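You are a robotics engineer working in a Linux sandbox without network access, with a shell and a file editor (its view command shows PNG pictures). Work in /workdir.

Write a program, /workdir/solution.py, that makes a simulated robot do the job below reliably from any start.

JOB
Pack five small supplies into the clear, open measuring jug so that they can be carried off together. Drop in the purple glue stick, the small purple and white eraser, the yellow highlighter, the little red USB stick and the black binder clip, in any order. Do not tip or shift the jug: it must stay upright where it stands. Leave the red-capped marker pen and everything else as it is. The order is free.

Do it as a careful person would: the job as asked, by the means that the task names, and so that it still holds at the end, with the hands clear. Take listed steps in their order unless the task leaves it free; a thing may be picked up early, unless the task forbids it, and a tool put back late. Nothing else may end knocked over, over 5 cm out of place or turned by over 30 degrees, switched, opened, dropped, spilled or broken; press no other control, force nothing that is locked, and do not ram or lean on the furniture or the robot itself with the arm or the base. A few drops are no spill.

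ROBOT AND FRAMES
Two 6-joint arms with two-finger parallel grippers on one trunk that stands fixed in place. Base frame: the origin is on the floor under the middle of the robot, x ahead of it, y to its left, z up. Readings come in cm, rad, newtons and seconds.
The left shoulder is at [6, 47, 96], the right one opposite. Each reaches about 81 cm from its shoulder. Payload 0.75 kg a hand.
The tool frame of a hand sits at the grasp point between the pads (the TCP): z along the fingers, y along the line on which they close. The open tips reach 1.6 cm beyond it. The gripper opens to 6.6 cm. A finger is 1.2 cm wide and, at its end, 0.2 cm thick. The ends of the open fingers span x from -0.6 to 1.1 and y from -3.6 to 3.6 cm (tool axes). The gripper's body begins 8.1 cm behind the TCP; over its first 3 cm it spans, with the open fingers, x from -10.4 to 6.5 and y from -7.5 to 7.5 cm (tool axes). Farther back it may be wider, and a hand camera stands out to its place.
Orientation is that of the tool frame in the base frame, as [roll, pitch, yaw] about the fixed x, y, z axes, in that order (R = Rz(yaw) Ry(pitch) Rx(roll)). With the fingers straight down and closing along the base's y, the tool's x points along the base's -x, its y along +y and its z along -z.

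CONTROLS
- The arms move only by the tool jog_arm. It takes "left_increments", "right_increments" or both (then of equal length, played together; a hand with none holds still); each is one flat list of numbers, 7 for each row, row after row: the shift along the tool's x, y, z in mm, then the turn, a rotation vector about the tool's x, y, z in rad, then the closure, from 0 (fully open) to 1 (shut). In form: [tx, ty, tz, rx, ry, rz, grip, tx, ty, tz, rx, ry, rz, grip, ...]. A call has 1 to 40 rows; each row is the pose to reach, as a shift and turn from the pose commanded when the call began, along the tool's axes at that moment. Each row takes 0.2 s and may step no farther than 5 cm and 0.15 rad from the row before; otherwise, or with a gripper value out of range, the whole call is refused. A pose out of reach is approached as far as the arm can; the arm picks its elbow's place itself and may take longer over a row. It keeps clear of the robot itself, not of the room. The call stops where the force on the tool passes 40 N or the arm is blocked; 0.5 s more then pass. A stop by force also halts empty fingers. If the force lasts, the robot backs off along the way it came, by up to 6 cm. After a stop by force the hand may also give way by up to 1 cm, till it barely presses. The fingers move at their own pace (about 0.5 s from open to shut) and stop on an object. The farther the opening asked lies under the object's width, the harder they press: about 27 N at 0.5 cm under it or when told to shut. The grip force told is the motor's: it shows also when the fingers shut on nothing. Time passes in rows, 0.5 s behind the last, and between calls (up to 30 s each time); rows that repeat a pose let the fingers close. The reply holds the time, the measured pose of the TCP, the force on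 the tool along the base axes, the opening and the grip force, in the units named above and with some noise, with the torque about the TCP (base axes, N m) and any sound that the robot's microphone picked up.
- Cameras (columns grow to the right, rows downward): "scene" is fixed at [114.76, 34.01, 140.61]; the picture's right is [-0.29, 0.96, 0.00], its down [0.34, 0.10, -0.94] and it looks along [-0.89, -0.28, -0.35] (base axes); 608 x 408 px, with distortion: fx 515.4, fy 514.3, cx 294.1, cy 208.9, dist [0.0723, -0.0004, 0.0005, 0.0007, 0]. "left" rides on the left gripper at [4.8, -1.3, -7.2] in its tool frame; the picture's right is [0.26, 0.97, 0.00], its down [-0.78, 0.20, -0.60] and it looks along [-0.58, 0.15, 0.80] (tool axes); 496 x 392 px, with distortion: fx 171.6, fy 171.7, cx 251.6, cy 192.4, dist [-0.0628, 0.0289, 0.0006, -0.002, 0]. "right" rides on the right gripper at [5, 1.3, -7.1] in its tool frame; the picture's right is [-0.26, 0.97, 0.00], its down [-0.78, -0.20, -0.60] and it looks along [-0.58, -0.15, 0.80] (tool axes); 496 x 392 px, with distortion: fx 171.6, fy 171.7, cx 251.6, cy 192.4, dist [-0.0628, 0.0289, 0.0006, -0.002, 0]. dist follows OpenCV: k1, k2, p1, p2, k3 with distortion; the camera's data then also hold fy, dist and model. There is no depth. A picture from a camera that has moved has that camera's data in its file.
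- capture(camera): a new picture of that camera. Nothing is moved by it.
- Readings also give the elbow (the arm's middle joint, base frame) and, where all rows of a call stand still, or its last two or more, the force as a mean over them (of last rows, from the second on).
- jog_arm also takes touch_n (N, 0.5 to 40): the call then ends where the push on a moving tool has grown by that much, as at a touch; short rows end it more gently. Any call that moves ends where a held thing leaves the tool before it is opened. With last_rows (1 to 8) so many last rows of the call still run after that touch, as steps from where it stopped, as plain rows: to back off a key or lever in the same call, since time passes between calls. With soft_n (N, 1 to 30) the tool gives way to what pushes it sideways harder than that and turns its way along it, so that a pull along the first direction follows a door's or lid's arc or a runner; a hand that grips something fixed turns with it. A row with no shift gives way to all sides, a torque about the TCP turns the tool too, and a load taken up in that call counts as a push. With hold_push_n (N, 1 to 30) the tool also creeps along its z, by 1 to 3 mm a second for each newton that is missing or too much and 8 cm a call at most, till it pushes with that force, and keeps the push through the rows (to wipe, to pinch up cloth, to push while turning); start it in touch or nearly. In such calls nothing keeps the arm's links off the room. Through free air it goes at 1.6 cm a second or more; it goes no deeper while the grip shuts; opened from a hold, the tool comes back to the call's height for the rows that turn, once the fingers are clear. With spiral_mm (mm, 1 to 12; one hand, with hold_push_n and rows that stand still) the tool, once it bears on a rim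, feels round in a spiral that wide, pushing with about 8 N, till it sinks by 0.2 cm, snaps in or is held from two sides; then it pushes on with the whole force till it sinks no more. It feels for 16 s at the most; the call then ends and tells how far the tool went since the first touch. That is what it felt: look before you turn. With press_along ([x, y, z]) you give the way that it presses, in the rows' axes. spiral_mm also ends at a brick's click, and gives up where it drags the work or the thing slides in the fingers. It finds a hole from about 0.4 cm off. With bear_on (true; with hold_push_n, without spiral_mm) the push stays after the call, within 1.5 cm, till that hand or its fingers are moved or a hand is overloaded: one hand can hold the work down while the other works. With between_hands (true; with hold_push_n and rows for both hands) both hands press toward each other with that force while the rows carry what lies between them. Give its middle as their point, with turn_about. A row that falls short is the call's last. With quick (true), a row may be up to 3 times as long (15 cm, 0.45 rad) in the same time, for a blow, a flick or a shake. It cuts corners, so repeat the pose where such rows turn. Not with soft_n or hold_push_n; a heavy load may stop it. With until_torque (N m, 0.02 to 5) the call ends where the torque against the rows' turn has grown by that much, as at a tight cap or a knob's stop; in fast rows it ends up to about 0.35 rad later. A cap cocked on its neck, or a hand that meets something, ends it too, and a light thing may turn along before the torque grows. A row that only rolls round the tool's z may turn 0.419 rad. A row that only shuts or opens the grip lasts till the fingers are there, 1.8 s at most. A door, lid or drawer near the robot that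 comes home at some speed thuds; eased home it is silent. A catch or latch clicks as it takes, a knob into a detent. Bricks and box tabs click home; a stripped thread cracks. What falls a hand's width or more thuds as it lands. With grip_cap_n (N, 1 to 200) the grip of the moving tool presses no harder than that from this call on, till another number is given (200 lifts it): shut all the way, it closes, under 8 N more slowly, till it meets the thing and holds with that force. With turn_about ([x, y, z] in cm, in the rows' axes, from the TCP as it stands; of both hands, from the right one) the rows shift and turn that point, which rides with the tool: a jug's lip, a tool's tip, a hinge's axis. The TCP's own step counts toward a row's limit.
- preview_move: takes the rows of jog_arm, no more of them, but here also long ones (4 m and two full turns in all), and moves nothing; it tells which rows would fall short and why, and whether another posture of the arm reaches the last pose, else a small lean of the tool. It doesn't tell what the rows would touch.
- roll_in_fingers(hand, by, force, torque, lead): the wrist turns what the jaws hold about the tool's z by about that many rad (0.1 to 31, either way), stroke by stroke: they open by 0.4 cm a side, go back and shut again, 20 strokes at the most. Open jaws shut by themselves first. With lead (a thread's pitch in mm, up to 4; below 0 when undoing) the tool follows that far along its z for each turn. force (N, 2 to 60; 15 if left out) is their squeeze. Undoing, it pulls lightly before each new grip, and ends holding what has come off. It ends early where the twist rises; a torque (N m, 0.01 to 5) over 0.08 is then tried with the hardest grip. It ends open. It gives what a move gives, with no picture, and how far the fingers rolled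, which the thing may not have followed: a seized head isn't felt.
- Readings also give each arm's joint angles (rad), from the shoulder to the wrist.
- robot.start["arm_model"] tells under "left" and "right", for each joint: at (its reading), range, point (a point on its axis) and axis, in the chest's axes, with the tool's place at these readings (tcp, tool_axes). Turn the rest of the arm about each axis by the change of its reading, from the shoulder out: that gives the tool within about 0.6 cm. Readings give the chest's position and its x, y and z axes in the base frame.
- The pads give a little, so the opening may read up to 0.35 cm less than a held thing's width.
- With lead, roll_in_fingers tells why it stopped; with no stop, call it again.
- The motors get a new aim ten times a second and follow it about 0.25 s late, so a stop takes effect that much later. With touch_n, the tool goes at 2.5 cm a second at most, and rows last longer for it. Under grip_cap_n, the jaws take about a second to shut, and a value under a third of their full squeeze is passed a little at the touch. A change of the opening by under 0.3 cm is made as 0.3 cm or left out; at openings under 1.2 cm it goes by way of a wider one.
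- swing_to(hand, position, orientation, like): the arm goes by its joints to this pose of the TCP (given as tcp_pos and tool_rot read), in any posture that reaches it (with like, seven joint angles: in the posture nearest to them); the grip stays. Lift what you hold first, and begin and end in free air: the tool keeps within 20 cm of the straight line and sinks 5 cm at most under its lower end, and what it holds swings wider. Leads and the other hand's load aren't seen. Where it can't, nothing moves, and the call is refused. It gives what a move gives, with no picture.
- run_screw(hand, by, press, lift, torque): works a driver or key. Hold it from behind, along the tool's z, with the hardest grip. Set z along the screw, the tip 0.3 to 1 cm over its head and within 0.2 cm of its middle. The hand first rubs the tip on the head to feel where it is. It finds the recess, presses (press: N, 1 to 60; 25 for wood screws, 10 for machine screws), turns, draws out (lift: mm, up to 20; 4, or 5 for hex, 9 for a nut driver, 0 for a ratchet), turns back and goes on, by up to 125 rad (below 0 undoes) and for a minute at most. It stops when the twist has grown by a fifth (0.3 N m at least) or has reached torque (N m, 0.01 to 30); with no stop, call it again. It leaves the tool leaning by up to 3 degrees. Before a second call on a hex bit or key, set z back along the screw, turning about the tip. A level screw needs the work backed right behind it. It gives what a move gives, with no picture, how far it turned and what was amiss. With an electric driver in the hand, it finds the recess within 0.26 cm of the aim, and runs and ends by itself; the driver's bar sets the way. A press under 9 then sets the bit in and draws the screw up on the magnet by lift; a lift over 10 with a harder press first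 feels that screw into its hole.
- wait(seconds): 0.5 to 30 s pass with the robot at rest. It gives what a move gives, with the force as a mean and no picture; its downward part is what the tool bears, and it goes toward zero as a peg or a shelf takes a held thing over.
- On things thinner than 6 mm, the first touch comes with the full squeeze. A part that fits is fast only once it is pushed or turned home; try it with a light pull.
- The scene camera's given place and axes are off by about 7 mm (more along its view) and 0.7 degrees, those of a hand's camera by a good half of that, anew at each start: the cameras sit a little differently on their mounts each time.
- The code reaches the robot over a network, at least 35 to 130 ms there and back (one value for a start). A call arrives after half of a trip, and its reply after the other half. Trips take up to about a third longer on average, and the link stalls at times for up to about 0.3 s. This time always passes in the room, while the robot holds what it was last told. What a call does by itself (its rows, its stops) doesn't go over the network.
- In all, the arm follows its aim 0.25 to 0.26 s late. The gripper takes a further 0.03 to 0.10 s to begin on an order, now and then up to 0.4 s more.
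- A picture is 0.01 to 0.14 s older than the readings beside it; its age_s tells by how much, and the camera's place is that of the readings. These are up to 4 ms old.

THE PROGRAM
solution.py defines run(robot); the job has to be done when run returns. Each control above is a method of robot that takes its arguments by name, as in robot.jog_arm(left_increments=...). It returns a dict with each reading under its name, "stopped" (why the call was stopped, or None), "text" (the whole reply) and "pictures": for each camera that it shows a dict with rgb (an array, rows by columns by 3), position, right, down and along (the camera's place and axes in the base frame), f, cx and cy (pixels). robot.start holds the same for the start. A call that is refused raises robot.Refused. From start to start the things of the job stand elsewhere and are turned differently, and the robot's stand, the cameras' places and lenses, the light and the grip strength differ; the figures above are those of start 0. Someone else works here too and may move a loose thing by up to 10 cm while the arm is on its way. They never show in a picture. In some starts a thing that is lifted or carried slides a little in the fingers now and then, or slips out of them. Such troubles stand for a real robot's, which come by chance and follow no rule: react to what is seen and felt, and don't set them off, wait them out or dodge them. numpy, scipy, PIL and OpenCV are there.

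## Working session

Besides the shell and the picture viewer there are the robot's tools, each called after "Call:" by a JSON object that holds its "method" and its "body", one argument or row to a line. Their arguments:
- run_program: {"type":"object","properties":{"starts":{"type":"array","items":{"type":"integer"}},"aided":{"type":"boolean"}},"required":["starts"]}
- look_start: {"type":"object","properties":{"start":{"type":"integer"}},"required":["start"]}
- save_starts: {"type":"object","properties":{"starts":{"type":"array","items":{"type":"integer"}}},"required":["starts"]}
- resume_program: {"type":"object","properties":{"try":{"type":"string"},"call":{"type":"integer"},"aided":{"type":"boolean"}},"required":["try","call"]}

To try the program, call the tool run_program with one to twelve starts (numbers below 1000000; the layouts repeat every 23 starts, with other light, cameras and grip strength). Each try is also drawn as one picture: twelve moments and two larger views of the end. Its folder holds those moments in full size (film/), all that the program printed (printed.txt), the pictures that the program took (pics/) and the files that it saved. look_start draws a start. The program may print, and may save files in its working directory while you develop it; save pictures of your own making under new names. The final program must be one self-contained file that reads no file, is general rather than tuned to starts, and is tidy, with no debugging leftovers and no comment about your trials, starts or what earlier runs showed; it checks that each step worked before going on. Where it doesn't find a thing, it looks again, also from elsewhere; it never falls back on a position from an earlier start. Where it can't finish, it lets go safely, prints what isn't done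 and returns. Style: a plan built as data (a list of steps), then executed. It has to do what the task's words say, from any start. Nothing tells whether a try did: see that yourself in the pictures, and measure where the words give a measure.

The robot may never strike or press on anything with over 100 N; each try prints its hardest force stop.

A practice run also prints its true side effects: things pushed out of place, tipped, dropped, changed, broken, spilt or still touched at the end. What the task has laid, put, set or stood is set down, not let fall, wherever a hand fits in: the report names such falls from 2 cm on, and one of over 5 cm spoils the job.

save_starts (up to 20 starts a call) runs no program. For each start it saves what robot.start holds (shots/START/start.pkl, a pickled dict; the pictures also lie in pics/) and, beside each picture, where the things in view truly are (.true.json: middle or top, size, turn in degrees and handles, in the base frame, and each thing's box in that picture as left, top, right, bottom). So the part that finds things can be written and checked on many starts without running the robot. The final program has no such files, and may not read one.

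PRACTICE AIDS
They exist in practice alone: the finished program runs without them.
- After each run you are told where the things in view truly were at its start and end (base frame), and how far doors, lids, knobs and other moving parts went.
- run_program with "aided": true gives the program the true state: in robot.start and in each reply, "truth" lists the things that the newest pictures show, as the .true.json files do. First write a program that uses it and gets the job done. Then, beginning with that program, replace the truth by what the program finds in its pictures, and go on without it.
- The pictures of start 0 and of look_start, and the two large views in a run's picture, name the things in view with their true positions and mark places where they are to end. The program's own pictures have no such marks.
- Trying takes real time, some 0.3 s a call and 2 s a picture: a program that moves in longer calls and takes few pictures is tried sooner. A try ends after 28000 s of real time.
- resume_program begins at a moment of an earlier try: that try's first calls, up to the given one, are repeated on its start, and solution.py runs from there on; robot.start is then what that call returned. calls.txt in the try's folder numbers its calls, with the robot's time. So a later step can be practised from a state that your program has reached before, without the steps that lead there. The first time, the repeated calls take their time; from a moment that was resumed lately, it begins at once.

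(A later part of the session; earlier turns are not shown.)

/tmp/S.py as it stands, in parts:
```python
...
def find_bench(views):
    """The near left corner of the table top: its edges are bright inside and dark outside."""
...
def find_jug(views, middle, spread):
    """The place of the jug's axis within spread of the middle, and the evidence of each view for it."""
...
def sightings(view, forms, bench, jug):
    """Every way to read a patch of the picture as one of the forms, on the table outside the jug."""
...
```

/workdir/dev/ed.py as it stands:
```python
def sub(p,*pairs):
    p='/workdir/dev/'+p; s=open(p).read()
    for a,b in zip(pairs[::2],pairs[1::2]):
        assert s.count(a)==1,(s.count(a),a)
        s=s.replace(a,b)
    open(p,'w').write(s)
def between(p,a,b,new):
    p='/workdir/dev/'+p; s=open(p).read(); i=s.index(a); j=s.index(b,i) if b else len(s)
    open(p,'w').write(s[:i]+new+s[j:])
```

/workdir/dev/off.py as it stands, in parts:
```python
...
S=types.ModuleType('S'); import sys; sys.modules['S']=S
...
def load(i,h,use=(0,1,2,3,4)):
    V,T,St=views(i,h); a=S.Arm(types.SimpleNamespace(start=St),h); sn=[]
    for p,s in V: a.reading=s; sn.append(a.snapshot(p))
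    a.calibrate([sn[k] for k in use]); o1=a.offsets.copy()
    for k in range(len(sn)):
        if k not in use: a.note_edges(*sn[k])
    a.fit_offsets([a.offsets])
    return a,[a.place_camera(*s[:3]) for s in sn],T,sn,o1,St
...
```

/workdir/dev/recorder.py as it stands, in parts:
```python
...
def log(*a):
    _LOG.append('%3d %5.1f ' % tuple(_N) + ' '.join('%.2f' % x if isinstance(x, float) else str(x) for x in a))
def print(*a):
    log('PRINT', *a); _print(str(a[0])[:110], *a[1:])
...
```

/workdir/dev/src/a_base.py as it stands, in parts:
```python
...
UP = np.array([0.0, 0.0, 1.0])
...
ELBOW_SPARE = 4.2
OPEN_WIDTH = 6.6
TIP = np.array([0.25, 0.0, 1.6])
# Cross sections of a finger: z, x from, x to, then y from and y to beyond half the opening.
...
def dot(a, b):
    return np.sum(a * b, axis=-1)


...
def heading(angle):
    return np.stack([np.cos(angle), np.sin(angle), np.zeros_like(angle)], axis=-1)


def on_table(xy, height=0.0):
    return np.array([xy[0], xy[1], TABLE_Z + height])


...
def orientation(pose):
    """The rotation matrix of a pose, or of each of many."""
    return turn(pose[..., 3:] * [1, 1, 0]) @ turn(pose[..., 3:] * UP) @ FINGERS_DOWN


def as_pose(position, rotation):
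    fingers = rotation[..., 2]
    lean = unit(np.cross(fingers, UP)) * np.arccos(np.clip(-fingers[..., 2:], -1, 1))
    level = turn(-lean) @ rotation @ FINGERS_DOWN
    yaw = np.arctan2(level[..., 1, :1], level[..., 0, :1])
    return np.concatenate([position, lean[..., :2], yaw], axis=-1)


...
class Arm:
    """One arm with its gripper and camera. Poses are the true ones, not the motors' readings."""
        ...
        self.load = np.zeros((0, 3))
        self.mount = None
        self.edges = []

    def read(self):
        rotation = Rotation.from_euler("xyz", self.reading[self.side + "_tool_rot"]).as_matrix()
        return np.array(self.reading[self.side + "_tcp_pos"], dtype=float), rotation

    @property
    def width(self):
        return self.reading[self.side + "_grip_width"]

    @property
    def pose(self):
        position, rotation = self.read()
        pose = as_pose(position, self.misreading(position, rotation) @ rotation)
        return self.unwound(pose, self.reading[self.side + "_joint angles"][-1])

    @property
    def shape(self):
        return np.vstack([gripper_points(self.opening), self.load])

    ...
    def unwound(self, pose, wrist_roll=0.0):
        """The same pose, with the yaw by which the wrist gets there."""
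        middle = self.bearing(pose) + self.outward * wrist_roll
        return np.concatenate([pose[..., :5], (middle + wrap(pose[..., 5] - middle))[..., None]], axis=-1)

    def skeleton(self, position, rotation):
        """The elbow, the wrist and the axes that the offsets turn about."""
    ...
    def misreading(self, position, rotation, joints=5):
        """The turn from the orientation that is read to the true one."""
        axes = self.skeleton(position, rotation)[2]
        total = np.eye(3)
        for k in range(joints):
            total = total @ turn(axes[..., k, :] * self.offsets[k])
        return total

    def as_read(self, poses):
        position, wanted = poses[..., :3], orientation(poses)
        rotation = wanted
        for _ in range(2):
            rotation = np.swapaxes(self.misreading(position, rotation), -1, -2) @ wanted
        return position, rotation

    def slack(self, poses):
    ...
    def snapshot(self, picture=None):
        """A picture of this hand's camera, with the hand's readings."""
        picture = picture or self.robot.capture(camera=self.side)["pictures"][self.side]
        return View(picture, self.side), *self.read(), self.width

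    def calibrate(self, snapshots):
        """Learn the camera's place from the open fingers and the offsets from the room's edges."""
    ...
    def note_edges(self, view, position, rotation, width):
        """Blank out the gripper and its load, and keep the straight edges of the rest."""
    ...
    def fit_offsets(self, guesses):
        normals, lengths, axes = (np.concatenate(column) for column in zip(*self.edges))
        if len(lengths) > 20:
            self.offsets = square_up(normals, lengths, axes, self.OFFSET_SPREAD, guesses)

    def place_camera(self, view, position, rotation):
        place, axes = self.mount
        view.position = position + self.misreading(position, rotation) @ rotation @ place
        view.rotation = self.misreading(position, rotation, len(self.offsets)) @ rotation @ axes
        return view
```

View /workdir/pics/z.png

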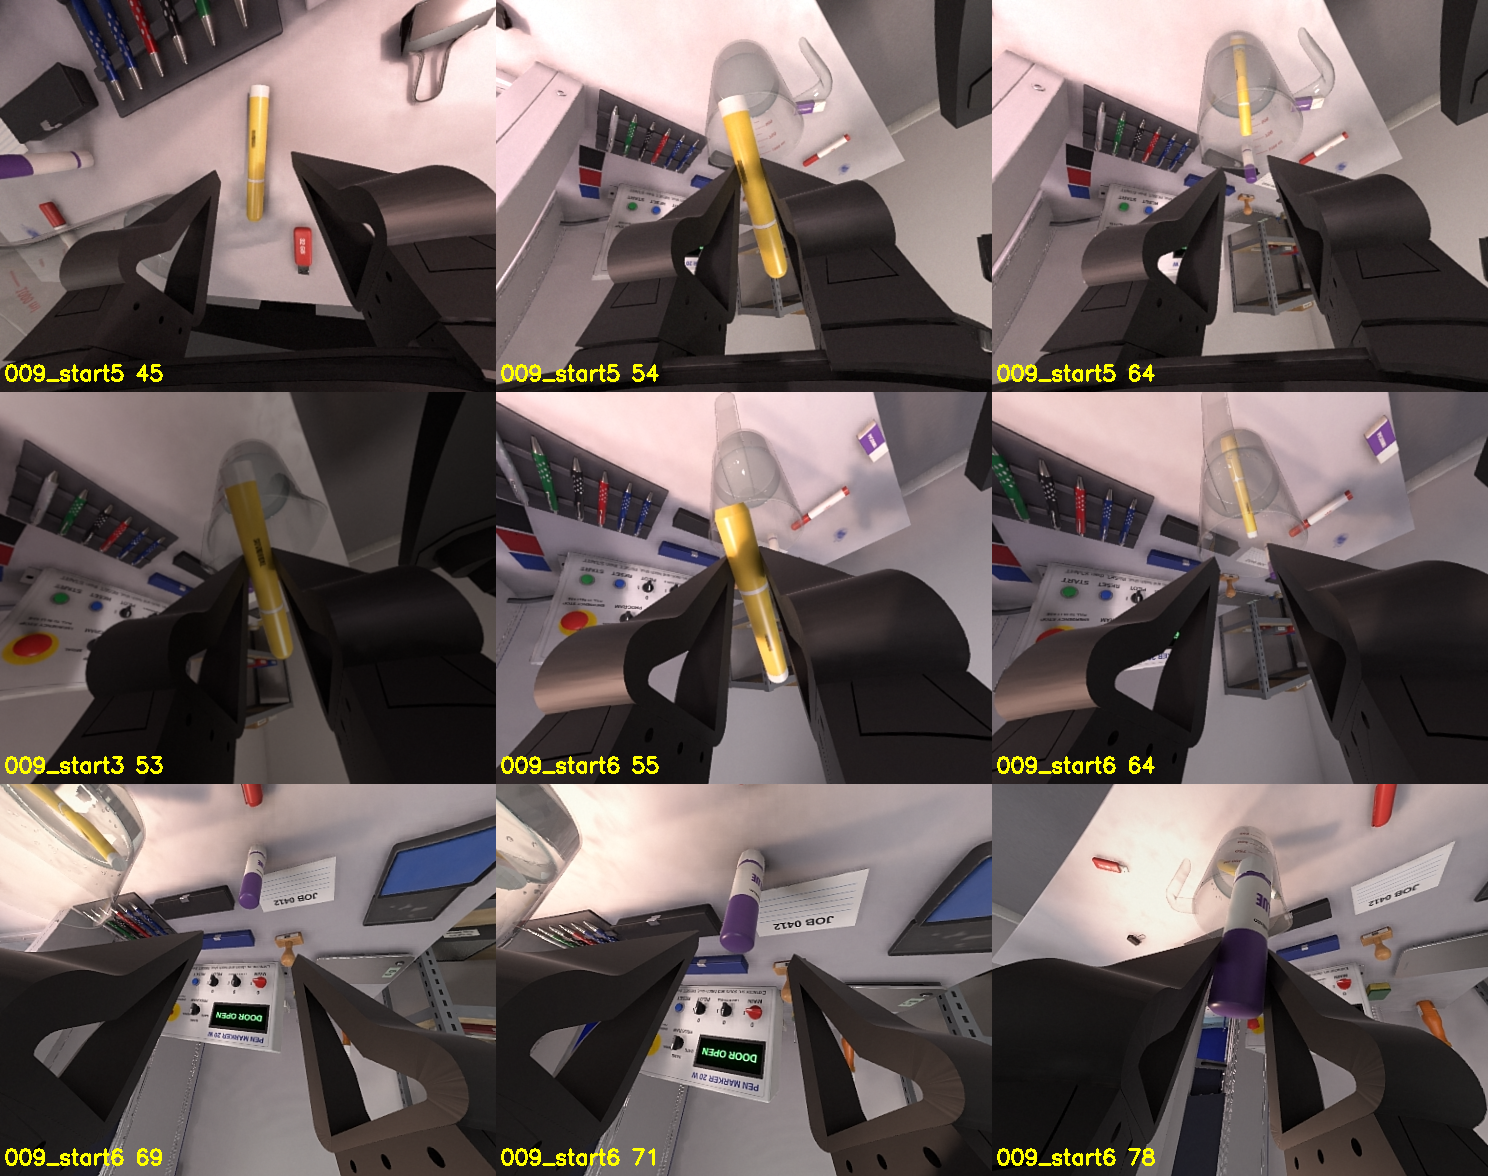

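```bash
cd /workdir/dev && cat off.py | head -50; cat > kin.py <<'E'
import sys,pickle,glob,numpy as np
from off import S
from scipy.spatial.transform import Rotation as R
np.set_printoptions(precision=2,suppress=True,linewidth=200)
N=('glue stick','eraser','highlighter','usb stick','binder clip')
class Rb: pass
try: D=pickle.load(open('/tmp/kin.pkl','rb'))
except: D={}
for f in sorted(sum((glob.glob('/workdir/runs/%s/log.pkl'%a) for a in sys.argv[1:]),[])):
    L=pickle.load(open(f,'rb')); rb=Rb(); rb.start=L[0][2]; run=f.split('/')[3]
    for h in ('left','right'):
        if (run,h) in D: continue
        arm=S.Arm(rb,h); snaps=[]; rows=[]; cnt=0
        for i,(n,k,o) in enumerate(L):
            if isinstance(o,str): continue
            if n=='jog_arm' and h+'_increments' in k: arm.reading=o
            if n=='capture' and k['camera']==h:
                s=arm.snapshot(o['pictures'][h])
                if len(snaps)<5:
                    snaps.append(s)
                    if len(snaps)==5: arm.calibrate(snaps)
                else: arm.note_edges(*s); arm.fit_offsets([arm.offsets])
            if n=='jog_arm' and h+'_increments' in k:
                if o[h+'_gripper_force']>5 and o[h+'_grip_width']>0.5:
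                    p,M=arm.read()
                    ts=[t for t in o['truth'] if t['name'] in N and np.linalg.norm(t['centre']-p)<5]
                    if ts:
                        t=min(ts,key=lambda t:np.linalg.norm(t['centre']-p))
                        rows.append(dict(i=i,ep=cnt,name=t['name'],c=np.array(t['centre']),p=p,M=M,q=np.array(o[h+'_joint angles'])))
                else: cnt+=1
        for r in rows:
            r['Mt']=arm.misreading(r['p'],r['M'])@r['M']; r['elbow'],r['wrist'],r['axes']=arm.skeleton(r['p'],r['M'])
        D[run,h]=dict(off=arm.offsets,rows=rows,sh=arm.shoulder,hand=arm.hand,mount=arm.mount)
        print(run,h,np.degrees(arm.offsets),len(rows),arm.mount[0],arm.hand)
pickle.dump(D,open('/tmp/kin.pkl','wb'))
E
python kin.py '008*' '009*'
```

```text
from lib import *
import glob,types,time
S=types.ModuleType('S'); import sys; sys.modules['S']=S
src=''.join(open(f).read() for f in sorted(glob.glob('/workdir/dev/src/*.py'))); open('/tmp/S.py','w').write(src)
exec(compile(src,'/tmp/S.py','exec'),S.__dict__)
def load(i,h,use=(0,1,2,3,4)):
    V,T,St=views(i,h); a=S.Arm(types.SimpleNamespace(start=St),h); sn=[]
    for p,s in V: a.reading=s; sn.append(a.snapshot(p))
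    a.calibrate([sn[k] for k in use]); o1=a.offsets.copy()
    for k in range(len(sn)):
        if k not in use: a.note_edges(*sn[k])
    a.fit_offsets([a.offsets])
    return a,[a.place_camera(*s[:3]) for s in sn],T,sn,o1,St
if __name__=='__main__':
    mounts=pickle.load(open('mounts.pkl','rb')); rots=pickle.load(open('rots.pkl','rb')); D={}
    for i in range(12):
        for h in('left','right'):
            t=time.time(); a,V,T,sn,o1,St=load(i,h)
            e=[np.degrees(Rot.from_matrix(a.misreading(s[1],s[2],7)).as_rotvec()-r['w']) for s,r in zip(sn,rots[i,h])]
            print(i,h,a.mount[0]-mounts[i,h][0]-[.25,0,0],np.degrees(a.offsets),'d %.2f'%np.degrees(abs(a.offsets-o1).max()),np.median(np.abs(e),0),'%.1f'%(time.time()-t))
            for v,s in zip(V,sn): v.tool=s[1:3]; v.sk=a.skeleton(*s[1:3]); v.off=a.offsets; v.sh=a.shoulder
            D[i,h]=V
        Lg=pickle.load(open(f'/workdir/runs/003_start{i}/log.pkl','rb'))
        D[i,'scene']=[S.scene_view(Lg[-1]['pictures']['scene'])]; D[i,'T']=T
    pickle.dump(D,open('/tmp/views.pkl','wb'))
008_start0 left [ 0.87  0.16 -2.86  0.5  -0.84 -0.38 -0.01] 16 [ 4.18 -1.3  -7.23] 19.980445440480047
008_start0 right [ 0.51  0.4  -2.89  0.38  2.12 -0.35  0.27] 22 [ 4.12  1.43 -7.27] 19.97056333707189
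009_start1 left [ 0.22  0.28 -2.44  1.53 -1.24  0.02 -0.03] 16 [ 4.28 -1.49 -7.06] 19.970733586926645
009_start1 right [ 0.07  0.1  -0.24 -1.39 -1.39  0.19  0.27] 23 [ 4.72  0.82 -6.89] 19.971001477141805
009_start10 left [ 0.03 -0.55 -1.63  1.15 -4.46 -0.05  0.23] 8 [ 5.27 -1.39 -7.57] 19.97066348422105
009_start10 right [-0.29 -0.16  3.25 -0.89 -1.77 -0.09 -0.16] 18 [ 4.83  1.02 -7.3 ] 19.98042542089632
009_start11 left [-0.59 -0.    1.49 -1.    0.59  0.04  0.05] 9 [ 5.08 -0.65 -6.74] 19.970746105241034
009_start11 right [ 0.42  0.37 -0.52 -0.33  0.68 -0.11 -0.33] 22 [ 5.2   0.98 -7.28] 19.971452125471497
009_start2 left [-0.51  0.28  3.05 -1.57 -1.36 -0.54 -0.04] 10 [ 4.82 -1.18 -7.44] 19.980833315955564
009_start2 right [ 0.1   0.13 -0.36  0.91  3.66  0.31  0.13] 8 [ 5.13  0.98 -8.03] 19.981206169798657
009_start3 left [ 0.52  0.05 -2.9   0.81 -0.73 -0.15 -0.16] 8 [ 4.76 -1.33 -7.49] 19.970585870224237
009_start3 right [ 1.04  0.34 -2.65  4.07  2.08 -0.04  0.61] 9 [ 4.87  0.81 -7.24] 19.9710014771418
009_start4 left [ 0.39 -0.05 -2.75 -3.6  -0.54 -0.24  0.13] 6 [ 4.89 -1.41 -6.89] 19.980500494231865
009_start4 right [ 1.1   0.33 -3.73  0.35 -3.5   0.03  0.11] 7 [ 5.63  1.21 -7.75] 19.970553322329355
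009_start5 left [-0.83  0.26  2.51 -0.25  1.43 -0.37 -0.08] 10 [ 4.84 -0.89 -7.37] 19.968880789869026
009_start5 right [ 1.52  0.   -6.15 -1.1  -1.11  0.26 -0.28] 9 [ 5.32  1.24 -8.02] 19.98105352577786
009_start6 left [ 1.52  0.02 -6.8  -0.09 -0.25  0.14  0.09] 15 [ 4.61 -1.05 -6.88] 19.980813296760473
009_start6 right [-0.03 -0.33  0.23 -0.56 -3.04  0.34 -0.2 ] 23 [ 4.62  1.28 -7.06] 19.971514714713052
009_start7 left [ 0.13  0.1  -2.4  -0.79 -1.8  -0.28  0.04] 8 [ 5.09 -1.01 -7.33] 19.980725712546075
009_start7 right [-0.12  0.38  0.62  1.24 -2.06  0.4  -0.33] 6 [ 4.59  1.65 -7.47] 19.97060589967165
009_start8 left [-1.    0.08  1.78  0.53 -3.45  0.04 -0.13] 10 [ 4.92 -1.76 -7.04] 19.970445663529897
009_start8 right [-0.21  0.07 -0.91 -0.96 -3.41  0.28 -0.11] 10 [ 4.7   1.33 -6.44] 19.971146687158452
009_start9 left [ 0.38 -0.05 -0.91 -1.   -1.97 -0.23  0.02] 14 [ 5.23 -1.57 -7.9 ] 19.9709063389722
009_start9 right [ 0.67 -0.06 -0.83  0.46  2.89  0.07  0.08] 20 [ 4.    1.28 -7.15] 19.97136450020378
```

```bash
cd /workdir/dev && cat > kin2.py <<'E'
import pickle,numpy as np
np.set_printoptions(precision=2,suppress=True,linewidth=200)
D=pickle.load(open('/tmp/kin.pkl','rb')); UP=np.array([0,0,1.])
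X=[];Y=[];G=[]
for key,d in D.items():
    o=d['off']; eps={}
    for r in d['rows']: eps.setdefault(r['ep'],[]).append(r)
    for ep in eps.values():
        if len(ep)<3: continue
        F=[];E=[]
        for r in ep:
            p=r['p']; A=r['axes']; dp=o[3]+o[1]*np.dot(A[1],A[3])
            f=[o[2]*np.cross(A[2],p-r['wrist']),o[2]*A[1]*20,o[2]*np.cross(UP,p-d['sh']),o[0]*np.cross(UP,p-d['sh']),
               dp*np.cross(A[3],p-r['wrist']),dp*np.cross(A[1],p-r['elbow']),dp*np.cross(A[1],p-d['sh']),dp*np.cross(A[1],-20*UP)]
            F.append((np.array(f)@r['Mt']).T); E.append((r['c']-p)@r['Mt'])
        F=np.array(F);E=np.array(E)
        for k in range(3):
            X.append(F[:,k]-F[:,k].mean(0)); Y.append(E[:,k]-E[:,k].mean()); G+= [k]*len(E)
        X.append(F[:,1].mean(0)[None]*1.5); Y.append([E[:,1].mean()*1.5]); G.append(3)
X=np.vstack(X);Y=np.concatenate(Y);G=np.array(G)
def show(n,res): print(n,'rms',np.array([res[G==g].std() for g in range(4)])/[1,1,1,1.5],'max',np.array([abs(res[G==g]).max() for g in range(4)])/[1,1,1,1.5])
show('none',Y)
for cols in ([0,1],[0,2],[0,3],[0,2,3],[0,1,4,7],[0,2,4,7],[0,2,4,5,6],[0,2,3,4,5,6],list(range(8))):
    b=np.linalg.lstsq(X[:,cols],Y,rcond=None)[0]; show(str(cols)+str(b),Y-X[:,cols]@b)
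show('simple',Y-X[:,[0,1,4,7]]@[1,.85,1,-1])
E
python kin2.py
```

```text
none rms [0.12 0.26 0.13 0.35] max [0.7  1.65 0.7  0.76]
[0, 1][ 0.8  -0.84] rms [0.14 0.2  0.12 0.32] max [0.8  0.98 0.48 0.97]
[0, 2][ 0.75 -0.3 ] rms [0.13 0.19 0.12 0.31] max [0.85 1.02 0.43 0.97]
[0, 3][0.07 0.35] rms [0.14 0.24 0.12 0.34] max [0.89 1.08 0.64 0.92]
[0, 2, 3][ 0.79 -0.38 -0.3 ] rms [0.13 0.18 0.12 0.3 ] max [0.79 0.89 0.43 1.01]
[0, 1, 4, 7][ 0.97 -0.99  1.35 -1.11] rms [0.11 0.18 0.11 0.3 ] max [0.67 0.99 0.32 0.98]
[0, 2, 4, 7][ 0.87 -0.35  1.36 -1.1 ] rms [0.1  0.17 0.1  0.28] max [0.62 1.04 0.34 1.  ]
[0, 2, 4, 5, 6][ 0.84 -0.33  1.19 -0.63  0.34] rms [0.11 0.17 0.1  0.29] max [0.7  1.09 0.39 1.02]
[0, 2, 3, 4, 5, 6][ 0.87 -0.4  -0.26  1.18 -0.63  0.35] rms [0.1  0.17 0.1  0.29] max [0.64 0.98 0.39 1.07]
[0, 1, 2, 3, 4, 5, 6, 7][ 0.88  0.09 -0.43 -0.23  1.46  0.01 -0.12 -1.12] rms [0.09 0.16 0.1  0.29] max [0.42 0.84 0.36 1.07]
simple rms [0.49 0.73 0.18 1.37] max [2.5  5.95 0.97 4.66]
```

```bash
cd /workdir/dev && python - <<'E'
s=open('kin2.py').read()
s=s.replace("dp*np.cross(A[1],-20*UP)]","dp*np.cross(A[1],-20*UP),o[2]*np.cross(A[2],p-r['wrist']+20*UP),o[3]*np.cross(A[3],p-r['wrist']+20*UP)]").replace("list(range(8))","[8,9]").replace("X[:,[0,1,4,7]]@[1,.85,1,-1]","X[:,[8,9]]@[1,1]")
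exec(s)
E
cat > replay.py <<'E'
# replays the captures of runs with the present code: /tmp/rep/RUN.pkl = list of (call, side, view, truth, width, loaded)
import sys,pickle,glob,os,types,numpy as np
from off import S
os.makedirs('/tmp/rep',exist_ok=True)
def replay(run):
    L=pickle.load(open('/workdir/runs/%s/log.pkl'%run,'rb')); rb=types.SimpleNamespace(start=L[0][2])
    arms={h:S.Arm(rb,h) for h in('left','right')}; snaps={h:[] for h in arms}; out=[]; T={}
    for i,(n,k,o) in enumerate(L):
        if isinstance(o,str): continue
        T={**T,**{t['name']:t for t in o.get('truth',[])}}
        for h,arm in arms.items():
            if n=='jog_arm' and h+'_increments' in k: arm.reading=o
            if n=='capture' and k['camera']==h:
                s=arm.snapshot(o['pictures'][h]); v=s[0]; v.call=i; v.T=T; v.width=arm.width; v.loaded=arm.reading[h+'_gripper_force']>5; v.tool=s[1:3]; v.shown={t['name'] for t in o.get('truth',[])}
                if len(snaps[h])<5:
                    snaps[h].append(s)
                    if len(snaps[h])==5: arm.calibrate(snaps[h])
                else:
                    arm.note_edges(*s); arm.fit_offsets([arm.offsets]); arm.place_camera(*s[:3]); v.pose=arm.pose; v.mount=arm.mount
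                out.append(v)
    return out,arms
if __name__=='__main__':
    for f in sorted(sum((glob.glob('/workdir/runs/%s/log.pkl'%a) for a in sys.argv[1:]),[])):
        run=f.split('/')[3]; V,arms=replay(run)
        for v in V: a=arms[v.camera]; v.axes=a.skeleton(*v.tool)[2]; v.off=a.offsets
        pickle.dump(V,open('/tmp/rep/%s.pkl'%run,'wb'))
E
python replay.py '008*' '009*'; cat > kin3.py <<'E'
import pickle,glob,numpy as np
from off import S
np.set_printoptions(precision=2,suppress=True,linewidth=200)
X=[];Y=[]
for f in sorted(glob.glob('/tmp/rep/*.pkl')):
    V=pickle.load(open(f,'rb'))
    for h in('left','right'):
        E=[];F=[]
        for v in V:
            if v.camera!=h or v.loaded: continue
            t=v.T['measuring jug']; j=(t['centre']-1.4*S.heading(np.radians(t['yaw'])))[:2]
            if np.linalg.norm(v.position[:2]-j)>28 or v.position[2]<105: continue
            p,(e,)=S.find_jug([v],j,(1.5,1.5))
            if e<0.45: continue
            lever=20*(v.tool[1][:,2]+S.UP); f=np.array([np.cross(v.off[k]*v.axes[k],lever) for k in(2,3)])
            ray=S.on_table(j,3)-v.position; f=f-f[:,2:]/ray[2]*ray
            E.append(j-p);F.append(f[:,:2].T)
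        if len(E)>2:
            E=np.array(E);F=np.array(F); X.append(F.reshape(-1,2)); Y.append(E.ravel())
X=np.vstack(X);Y=np.concatenate(Y); b=np.linalg.lstsq(X,Y,rcond=None)[0]; print(len(Y),b,Y.std(),(Y-X@b).std(),(Y-X.sum(1)).std(),abs(Y).max(),abs(Y-X.sum(1)).max())
E
python kin3.py
```

```text
none rms [0.12 0.26 0.13 0.35] max [0.7  1.65 0.7  0.76]
[0, 1][ 0.8  -0.84] rms [0.14 0.2  0.12 0.32] max [0.8  0.98 0.48 0.97]
[0, 2][ 0.75 -0.3 ] rms [0.13 0.19 0.12 0.31] max [0.85 1.02 0.43 0.97]
[0, 3][0.07 0.35] rms [0.14 0.24 0.12 0.34] max [0.89 1.08 0.64 0.92]
[0, 2, 3][ 0.79 -0.38 -0.3 ] rms [0.13 0.18 0.12 0.3 ] max [0.79 0.89 0.43 1.01]
[0, 1, 4, 7][ 0.97 -0.99  1.35 -1.11] rms [0.11 0.18 0.11 0.3 ] max [0.67 0.99 0.32 0.98]
[0, 2, 4, 7][ 0.87 -0.35  1.36 -1.1 ] rms [0.1  0.17 0.1  0.28] max [0.62 1.04 0.34 1.  ]
[0, 2, 4, 5, 6][ 0.84 -0.33  1.19 -0.63  0.34] rms [0.11 0.17 0.1  0.29] max [0.7  1.09 0.39 1.02]
[0, 2, 3, 4, 5, 6][ 0.87 -0.4  -0.26  1.18 -0.63  0.35] rms [0.1  0.17 0.1  0.29] max [0.64 0.98 0.39 1.07]
[8, 9][1.12 1.38] rms [0.12 0.18 0.12 0.3 ] max [0.88 0.93 0.37 0.89]
simple rms [0.11 0.19 0.11 0.31] max [0.83 0.91 0.37 0.88]
226 [-0.26  1.48] 0.4842456932755 0.4689881350333308 0.47917539570794143 1.7000000000000002 1.9158206481330107
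```

```bash
cd /workdir/dev && cp -r src /tmp/src_009 && python - <<'E'
from ed import *
sub('src/a_base.py',
'''        position, rotation = self.read()
        pose = as_pose(position, self.misreading(position, rotation) @ rotation)
        return self.unwound(pose, self.reading[self.side + "_joint angles"][-1])
''','''        position, rotation = self.read()
        shift, correction = self.misreading(position, rotation)
        pose = as_pose(position + shift, correction @ rotation)
        return self.unwound(pose, self.reading[self.side + "_joint angles"][-1])
''',
'''        """The turn from the orientation that is read to the true one."""''',
'''        """The shift and the turn from the pose that is read to the true one."""''',
'''        return total

    def as_read(self, poses):
        position, wanted = poses[..., :3], orientation(poses)
        rotation = wanted
        for _ in range(2):
            rotation = np.swapaxes(self.misreading(position, rotation), -1, -2) @ wanted
        return position, rotation
''','''        return np.cross(self.offsets[2:4] @ axes[..., 2:4, :], self.hand * (rotation[..., 2] + UP)), total

    def as_read(self, poses):
        position, wanted = poses[..., :3], orientation(poses)
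        rotation = wanted
        for _ in range(2):
            shift, correction = self.misreading(position, rotation)
            position, rotation = poses[..., :3] - shift, np.swapaxes(correction, -1, -2) @ wanted
        return position, rotation
''',
'''        view.position = position + self.misreading(position, rotation) @ rotation @ place
        view.rotation = self.misreading(position, rotation, len(self.offsets)) @ rotation @ axes
''','''        shift, correction = self.misreading(position, rotation)
        view.position = position + shift + correction @ rotation @ place
        view.rotation = self.misreading(position, rotation, len(self.offsets))[1] @ rotation @ axes
''',
'''    @property
    def pose(self):''','''    @property
    def push(self):
        return self.reading[self.side + "_ft_force"][2]

    @property
    def pose(self):''',
'''OPEN_WIDTH = 6.6
''','''ARM_STIFFNESS = 14.0
OPEN_WIDTH = 6.6
''')
E
cat > qual.py <<'E'
# qualities of true and false sightings over replayed views
import sys,pickle,glob,numpy as np
from off import S
from collections import defaultdict
np.set_printoptions(precision=2,suppress=True,linewidth=200)
false=[];true=defaultdict(list)
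for f in sorted(sum((glob.glob('/tmp/rep/%s.pkl'%a) for a in sys.argv[1:]),[])):
    V=pickle.load(open(f,'rb')); bench=S.find_bench(V[:10]); run=f[9:-4]
    for v in V[:70]:
        if v.loaded: continue
        t=v.T['measuring jug']; j=(t['centre']-1.4*S.heading(np.radians(t['yaw'])))[:2]
        by=defaultdict(list)
        for s in S.sightings(v,S.FORMS,bench,j): by[s.patch[1:]].append(s)
        for ss in by.values():
            ok=lambda s:(s.thing.form.name.lower() in v.T and np.linalg.norm(v.T[s.thing.form.name.lower()]['centre'][:2]-s.thing.xy)<(6 if s.thing.form.tail>8 else 4.2 if s.thing.form.tail>3 else 3))
            good=max([s.quality for s in ss if ok(s)],default=0); bad=[s for s in ss if not ok(s)]
            d=np.linalg.norm(S.on_table(ss[0].thing.xy)-v.position)
            if good: true[[s for s in ss if ok(s)][0].thing.form.name].append((good,d))
            if bad:
                b=max(bad,key=lambda s:s.quality)
                if b.quality>good*0.7: false.append((b.quality,good,run,v.call,b.thing.form.name,((b.thing.xy-bench)*[1,-1]).round(),round(d),min(v.T,key=lambda n:np.linalg.norm(v.T[n]['centre'][:2]-b.thing.xy) if 'centre' in v.T[n] else 99)))
for n,a in true.items():
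    a=np.array(a); print(n,*[(len(q),np.percentile(q,[5,25,50,90])) for q in (a[a[:,1]<28,0],a[a[:,1]>=28,0])])
false.sort(key=lambda x:-x[0]); print(len(false))
for x in false[:30]: print('%.2f %.2f'%x[:2],*x[2:])
E
python replay.py '008*' '009*'; python qual.py '*'
```

```text
eraser (27, array([0.15, 0.37, 0.68, 0.86])) (77, array([0.08, 0.14, 0.27, 0.68]))
glue stick (12, array([0.6 , 0.64, 0.65, 0.67])) (103, array([0.06, 0.34, 0.52, 0.66]))
marker pen (12, array([0.06, 0.09, 0.12, 0.58])) (68, array([0.08, 0.22, 0.32, 0.8 ]))
binder clip (25, array([0.04, 0.11, 0.44, 0.7 ])) (68, array([0.04, 0.11, 0.38, 0.65]))
USB stick (40, array([0.08, 0.21, 0.44, 0.74])) (101, array([0.04, 0.26, 0.46, 0.75]))
highlighter (40, array([0.32, 0.6 , 0.64, 0.67])) (71, array([0.14, 0.2 , 0.46, 0.62]))
169
0.90 0.00 009_start11 844 USB stick [ 7. 70.] 37 usb stick
0.65 0.15 009_start11 844 eraser [13. 47.] 25 eraser
0.46 0.29 009_start9 9 USB stick [19. 31.] 37 marker pen
0.46 0.11 009_start2 115 glue stick [ 4. 43.] 32 eraser
0.43 0.13 009_start2 117 glue stick [ 5. 42.] 31 eraser
0.42 0.55 008_start0 5 glue stick [ 4. 41.] 34 eraser
0.37 0.32 009_start2 5 USB stick [19. 30.] 42 marker pen
0.37 0.36 009_start2 115 USB stick [19. 30.] 38 marker pen
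0.29 0.28 009_start2 5 glue stick [ 4. 43.] 34 eraser
0.27 0.29 009_start1 9 USB stick [18. 31.] 36 marker pen
0.25 0.28 008_start0 9 USB stick [19. 31.] 36 marker pen
0.25 0.20 009_start8 22 USB stick [19. 30.] 38 marker pen
0.24 0.18 009_start4 58 USB stick [19. 30.] 22 marker pen
0.24 0.23 009_start2 22 USB stick [19. 30.] 38 marker pen
0.24 0.27 009_start6 19 marker pen [ 4. 74.] 34 usb stick
0.24 0.29 009_start9 22 USB stick [20. 31.] 37 marker pen
0.24 0.16 009_start6 33 marker pen [ 4. 74.] 26 usb stick
0.23 0.26 009_start7 22 USB stick [19. 31.] 36 marker pen
0.23 0.19 009_start5 22 USB stick [19. 30.] 37 marker pen
0.21 0.24 009_start1 22 USB stick [19. 31.] 36 marker pen
0.20 0.25 009_start8 13 marker pen [12. 76.] 43 usb stick
0.20 0.19 009_start4 22 USB stick [20. 30.] 38 marker pen
0.20 0.09 009_start9 77 USB stick [20. 30.] 31 marker pen
0.20 0.24 009_start10 22 USB stick [19. 31.] 38 marker pen
0.17 0.00 009_start10 19 binder clip [30. 79.] 41 usb stick
0.16 0.17 008_start0 7 glue stick [ 5. 41.] 38 eraser
0.16 0.00 009_start5 45 USB stick [34. 67.] 24 pen tray
0.15 0.09 009_start2 9 glue stick [ 6. 43.] 33 eraser
0.14 0.08 009_start2 111 USB stick [19. 30.] 33 marker pen
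0.14 0.16 009_start6 9 USB stick [19. 32.] 35 marker pen
```

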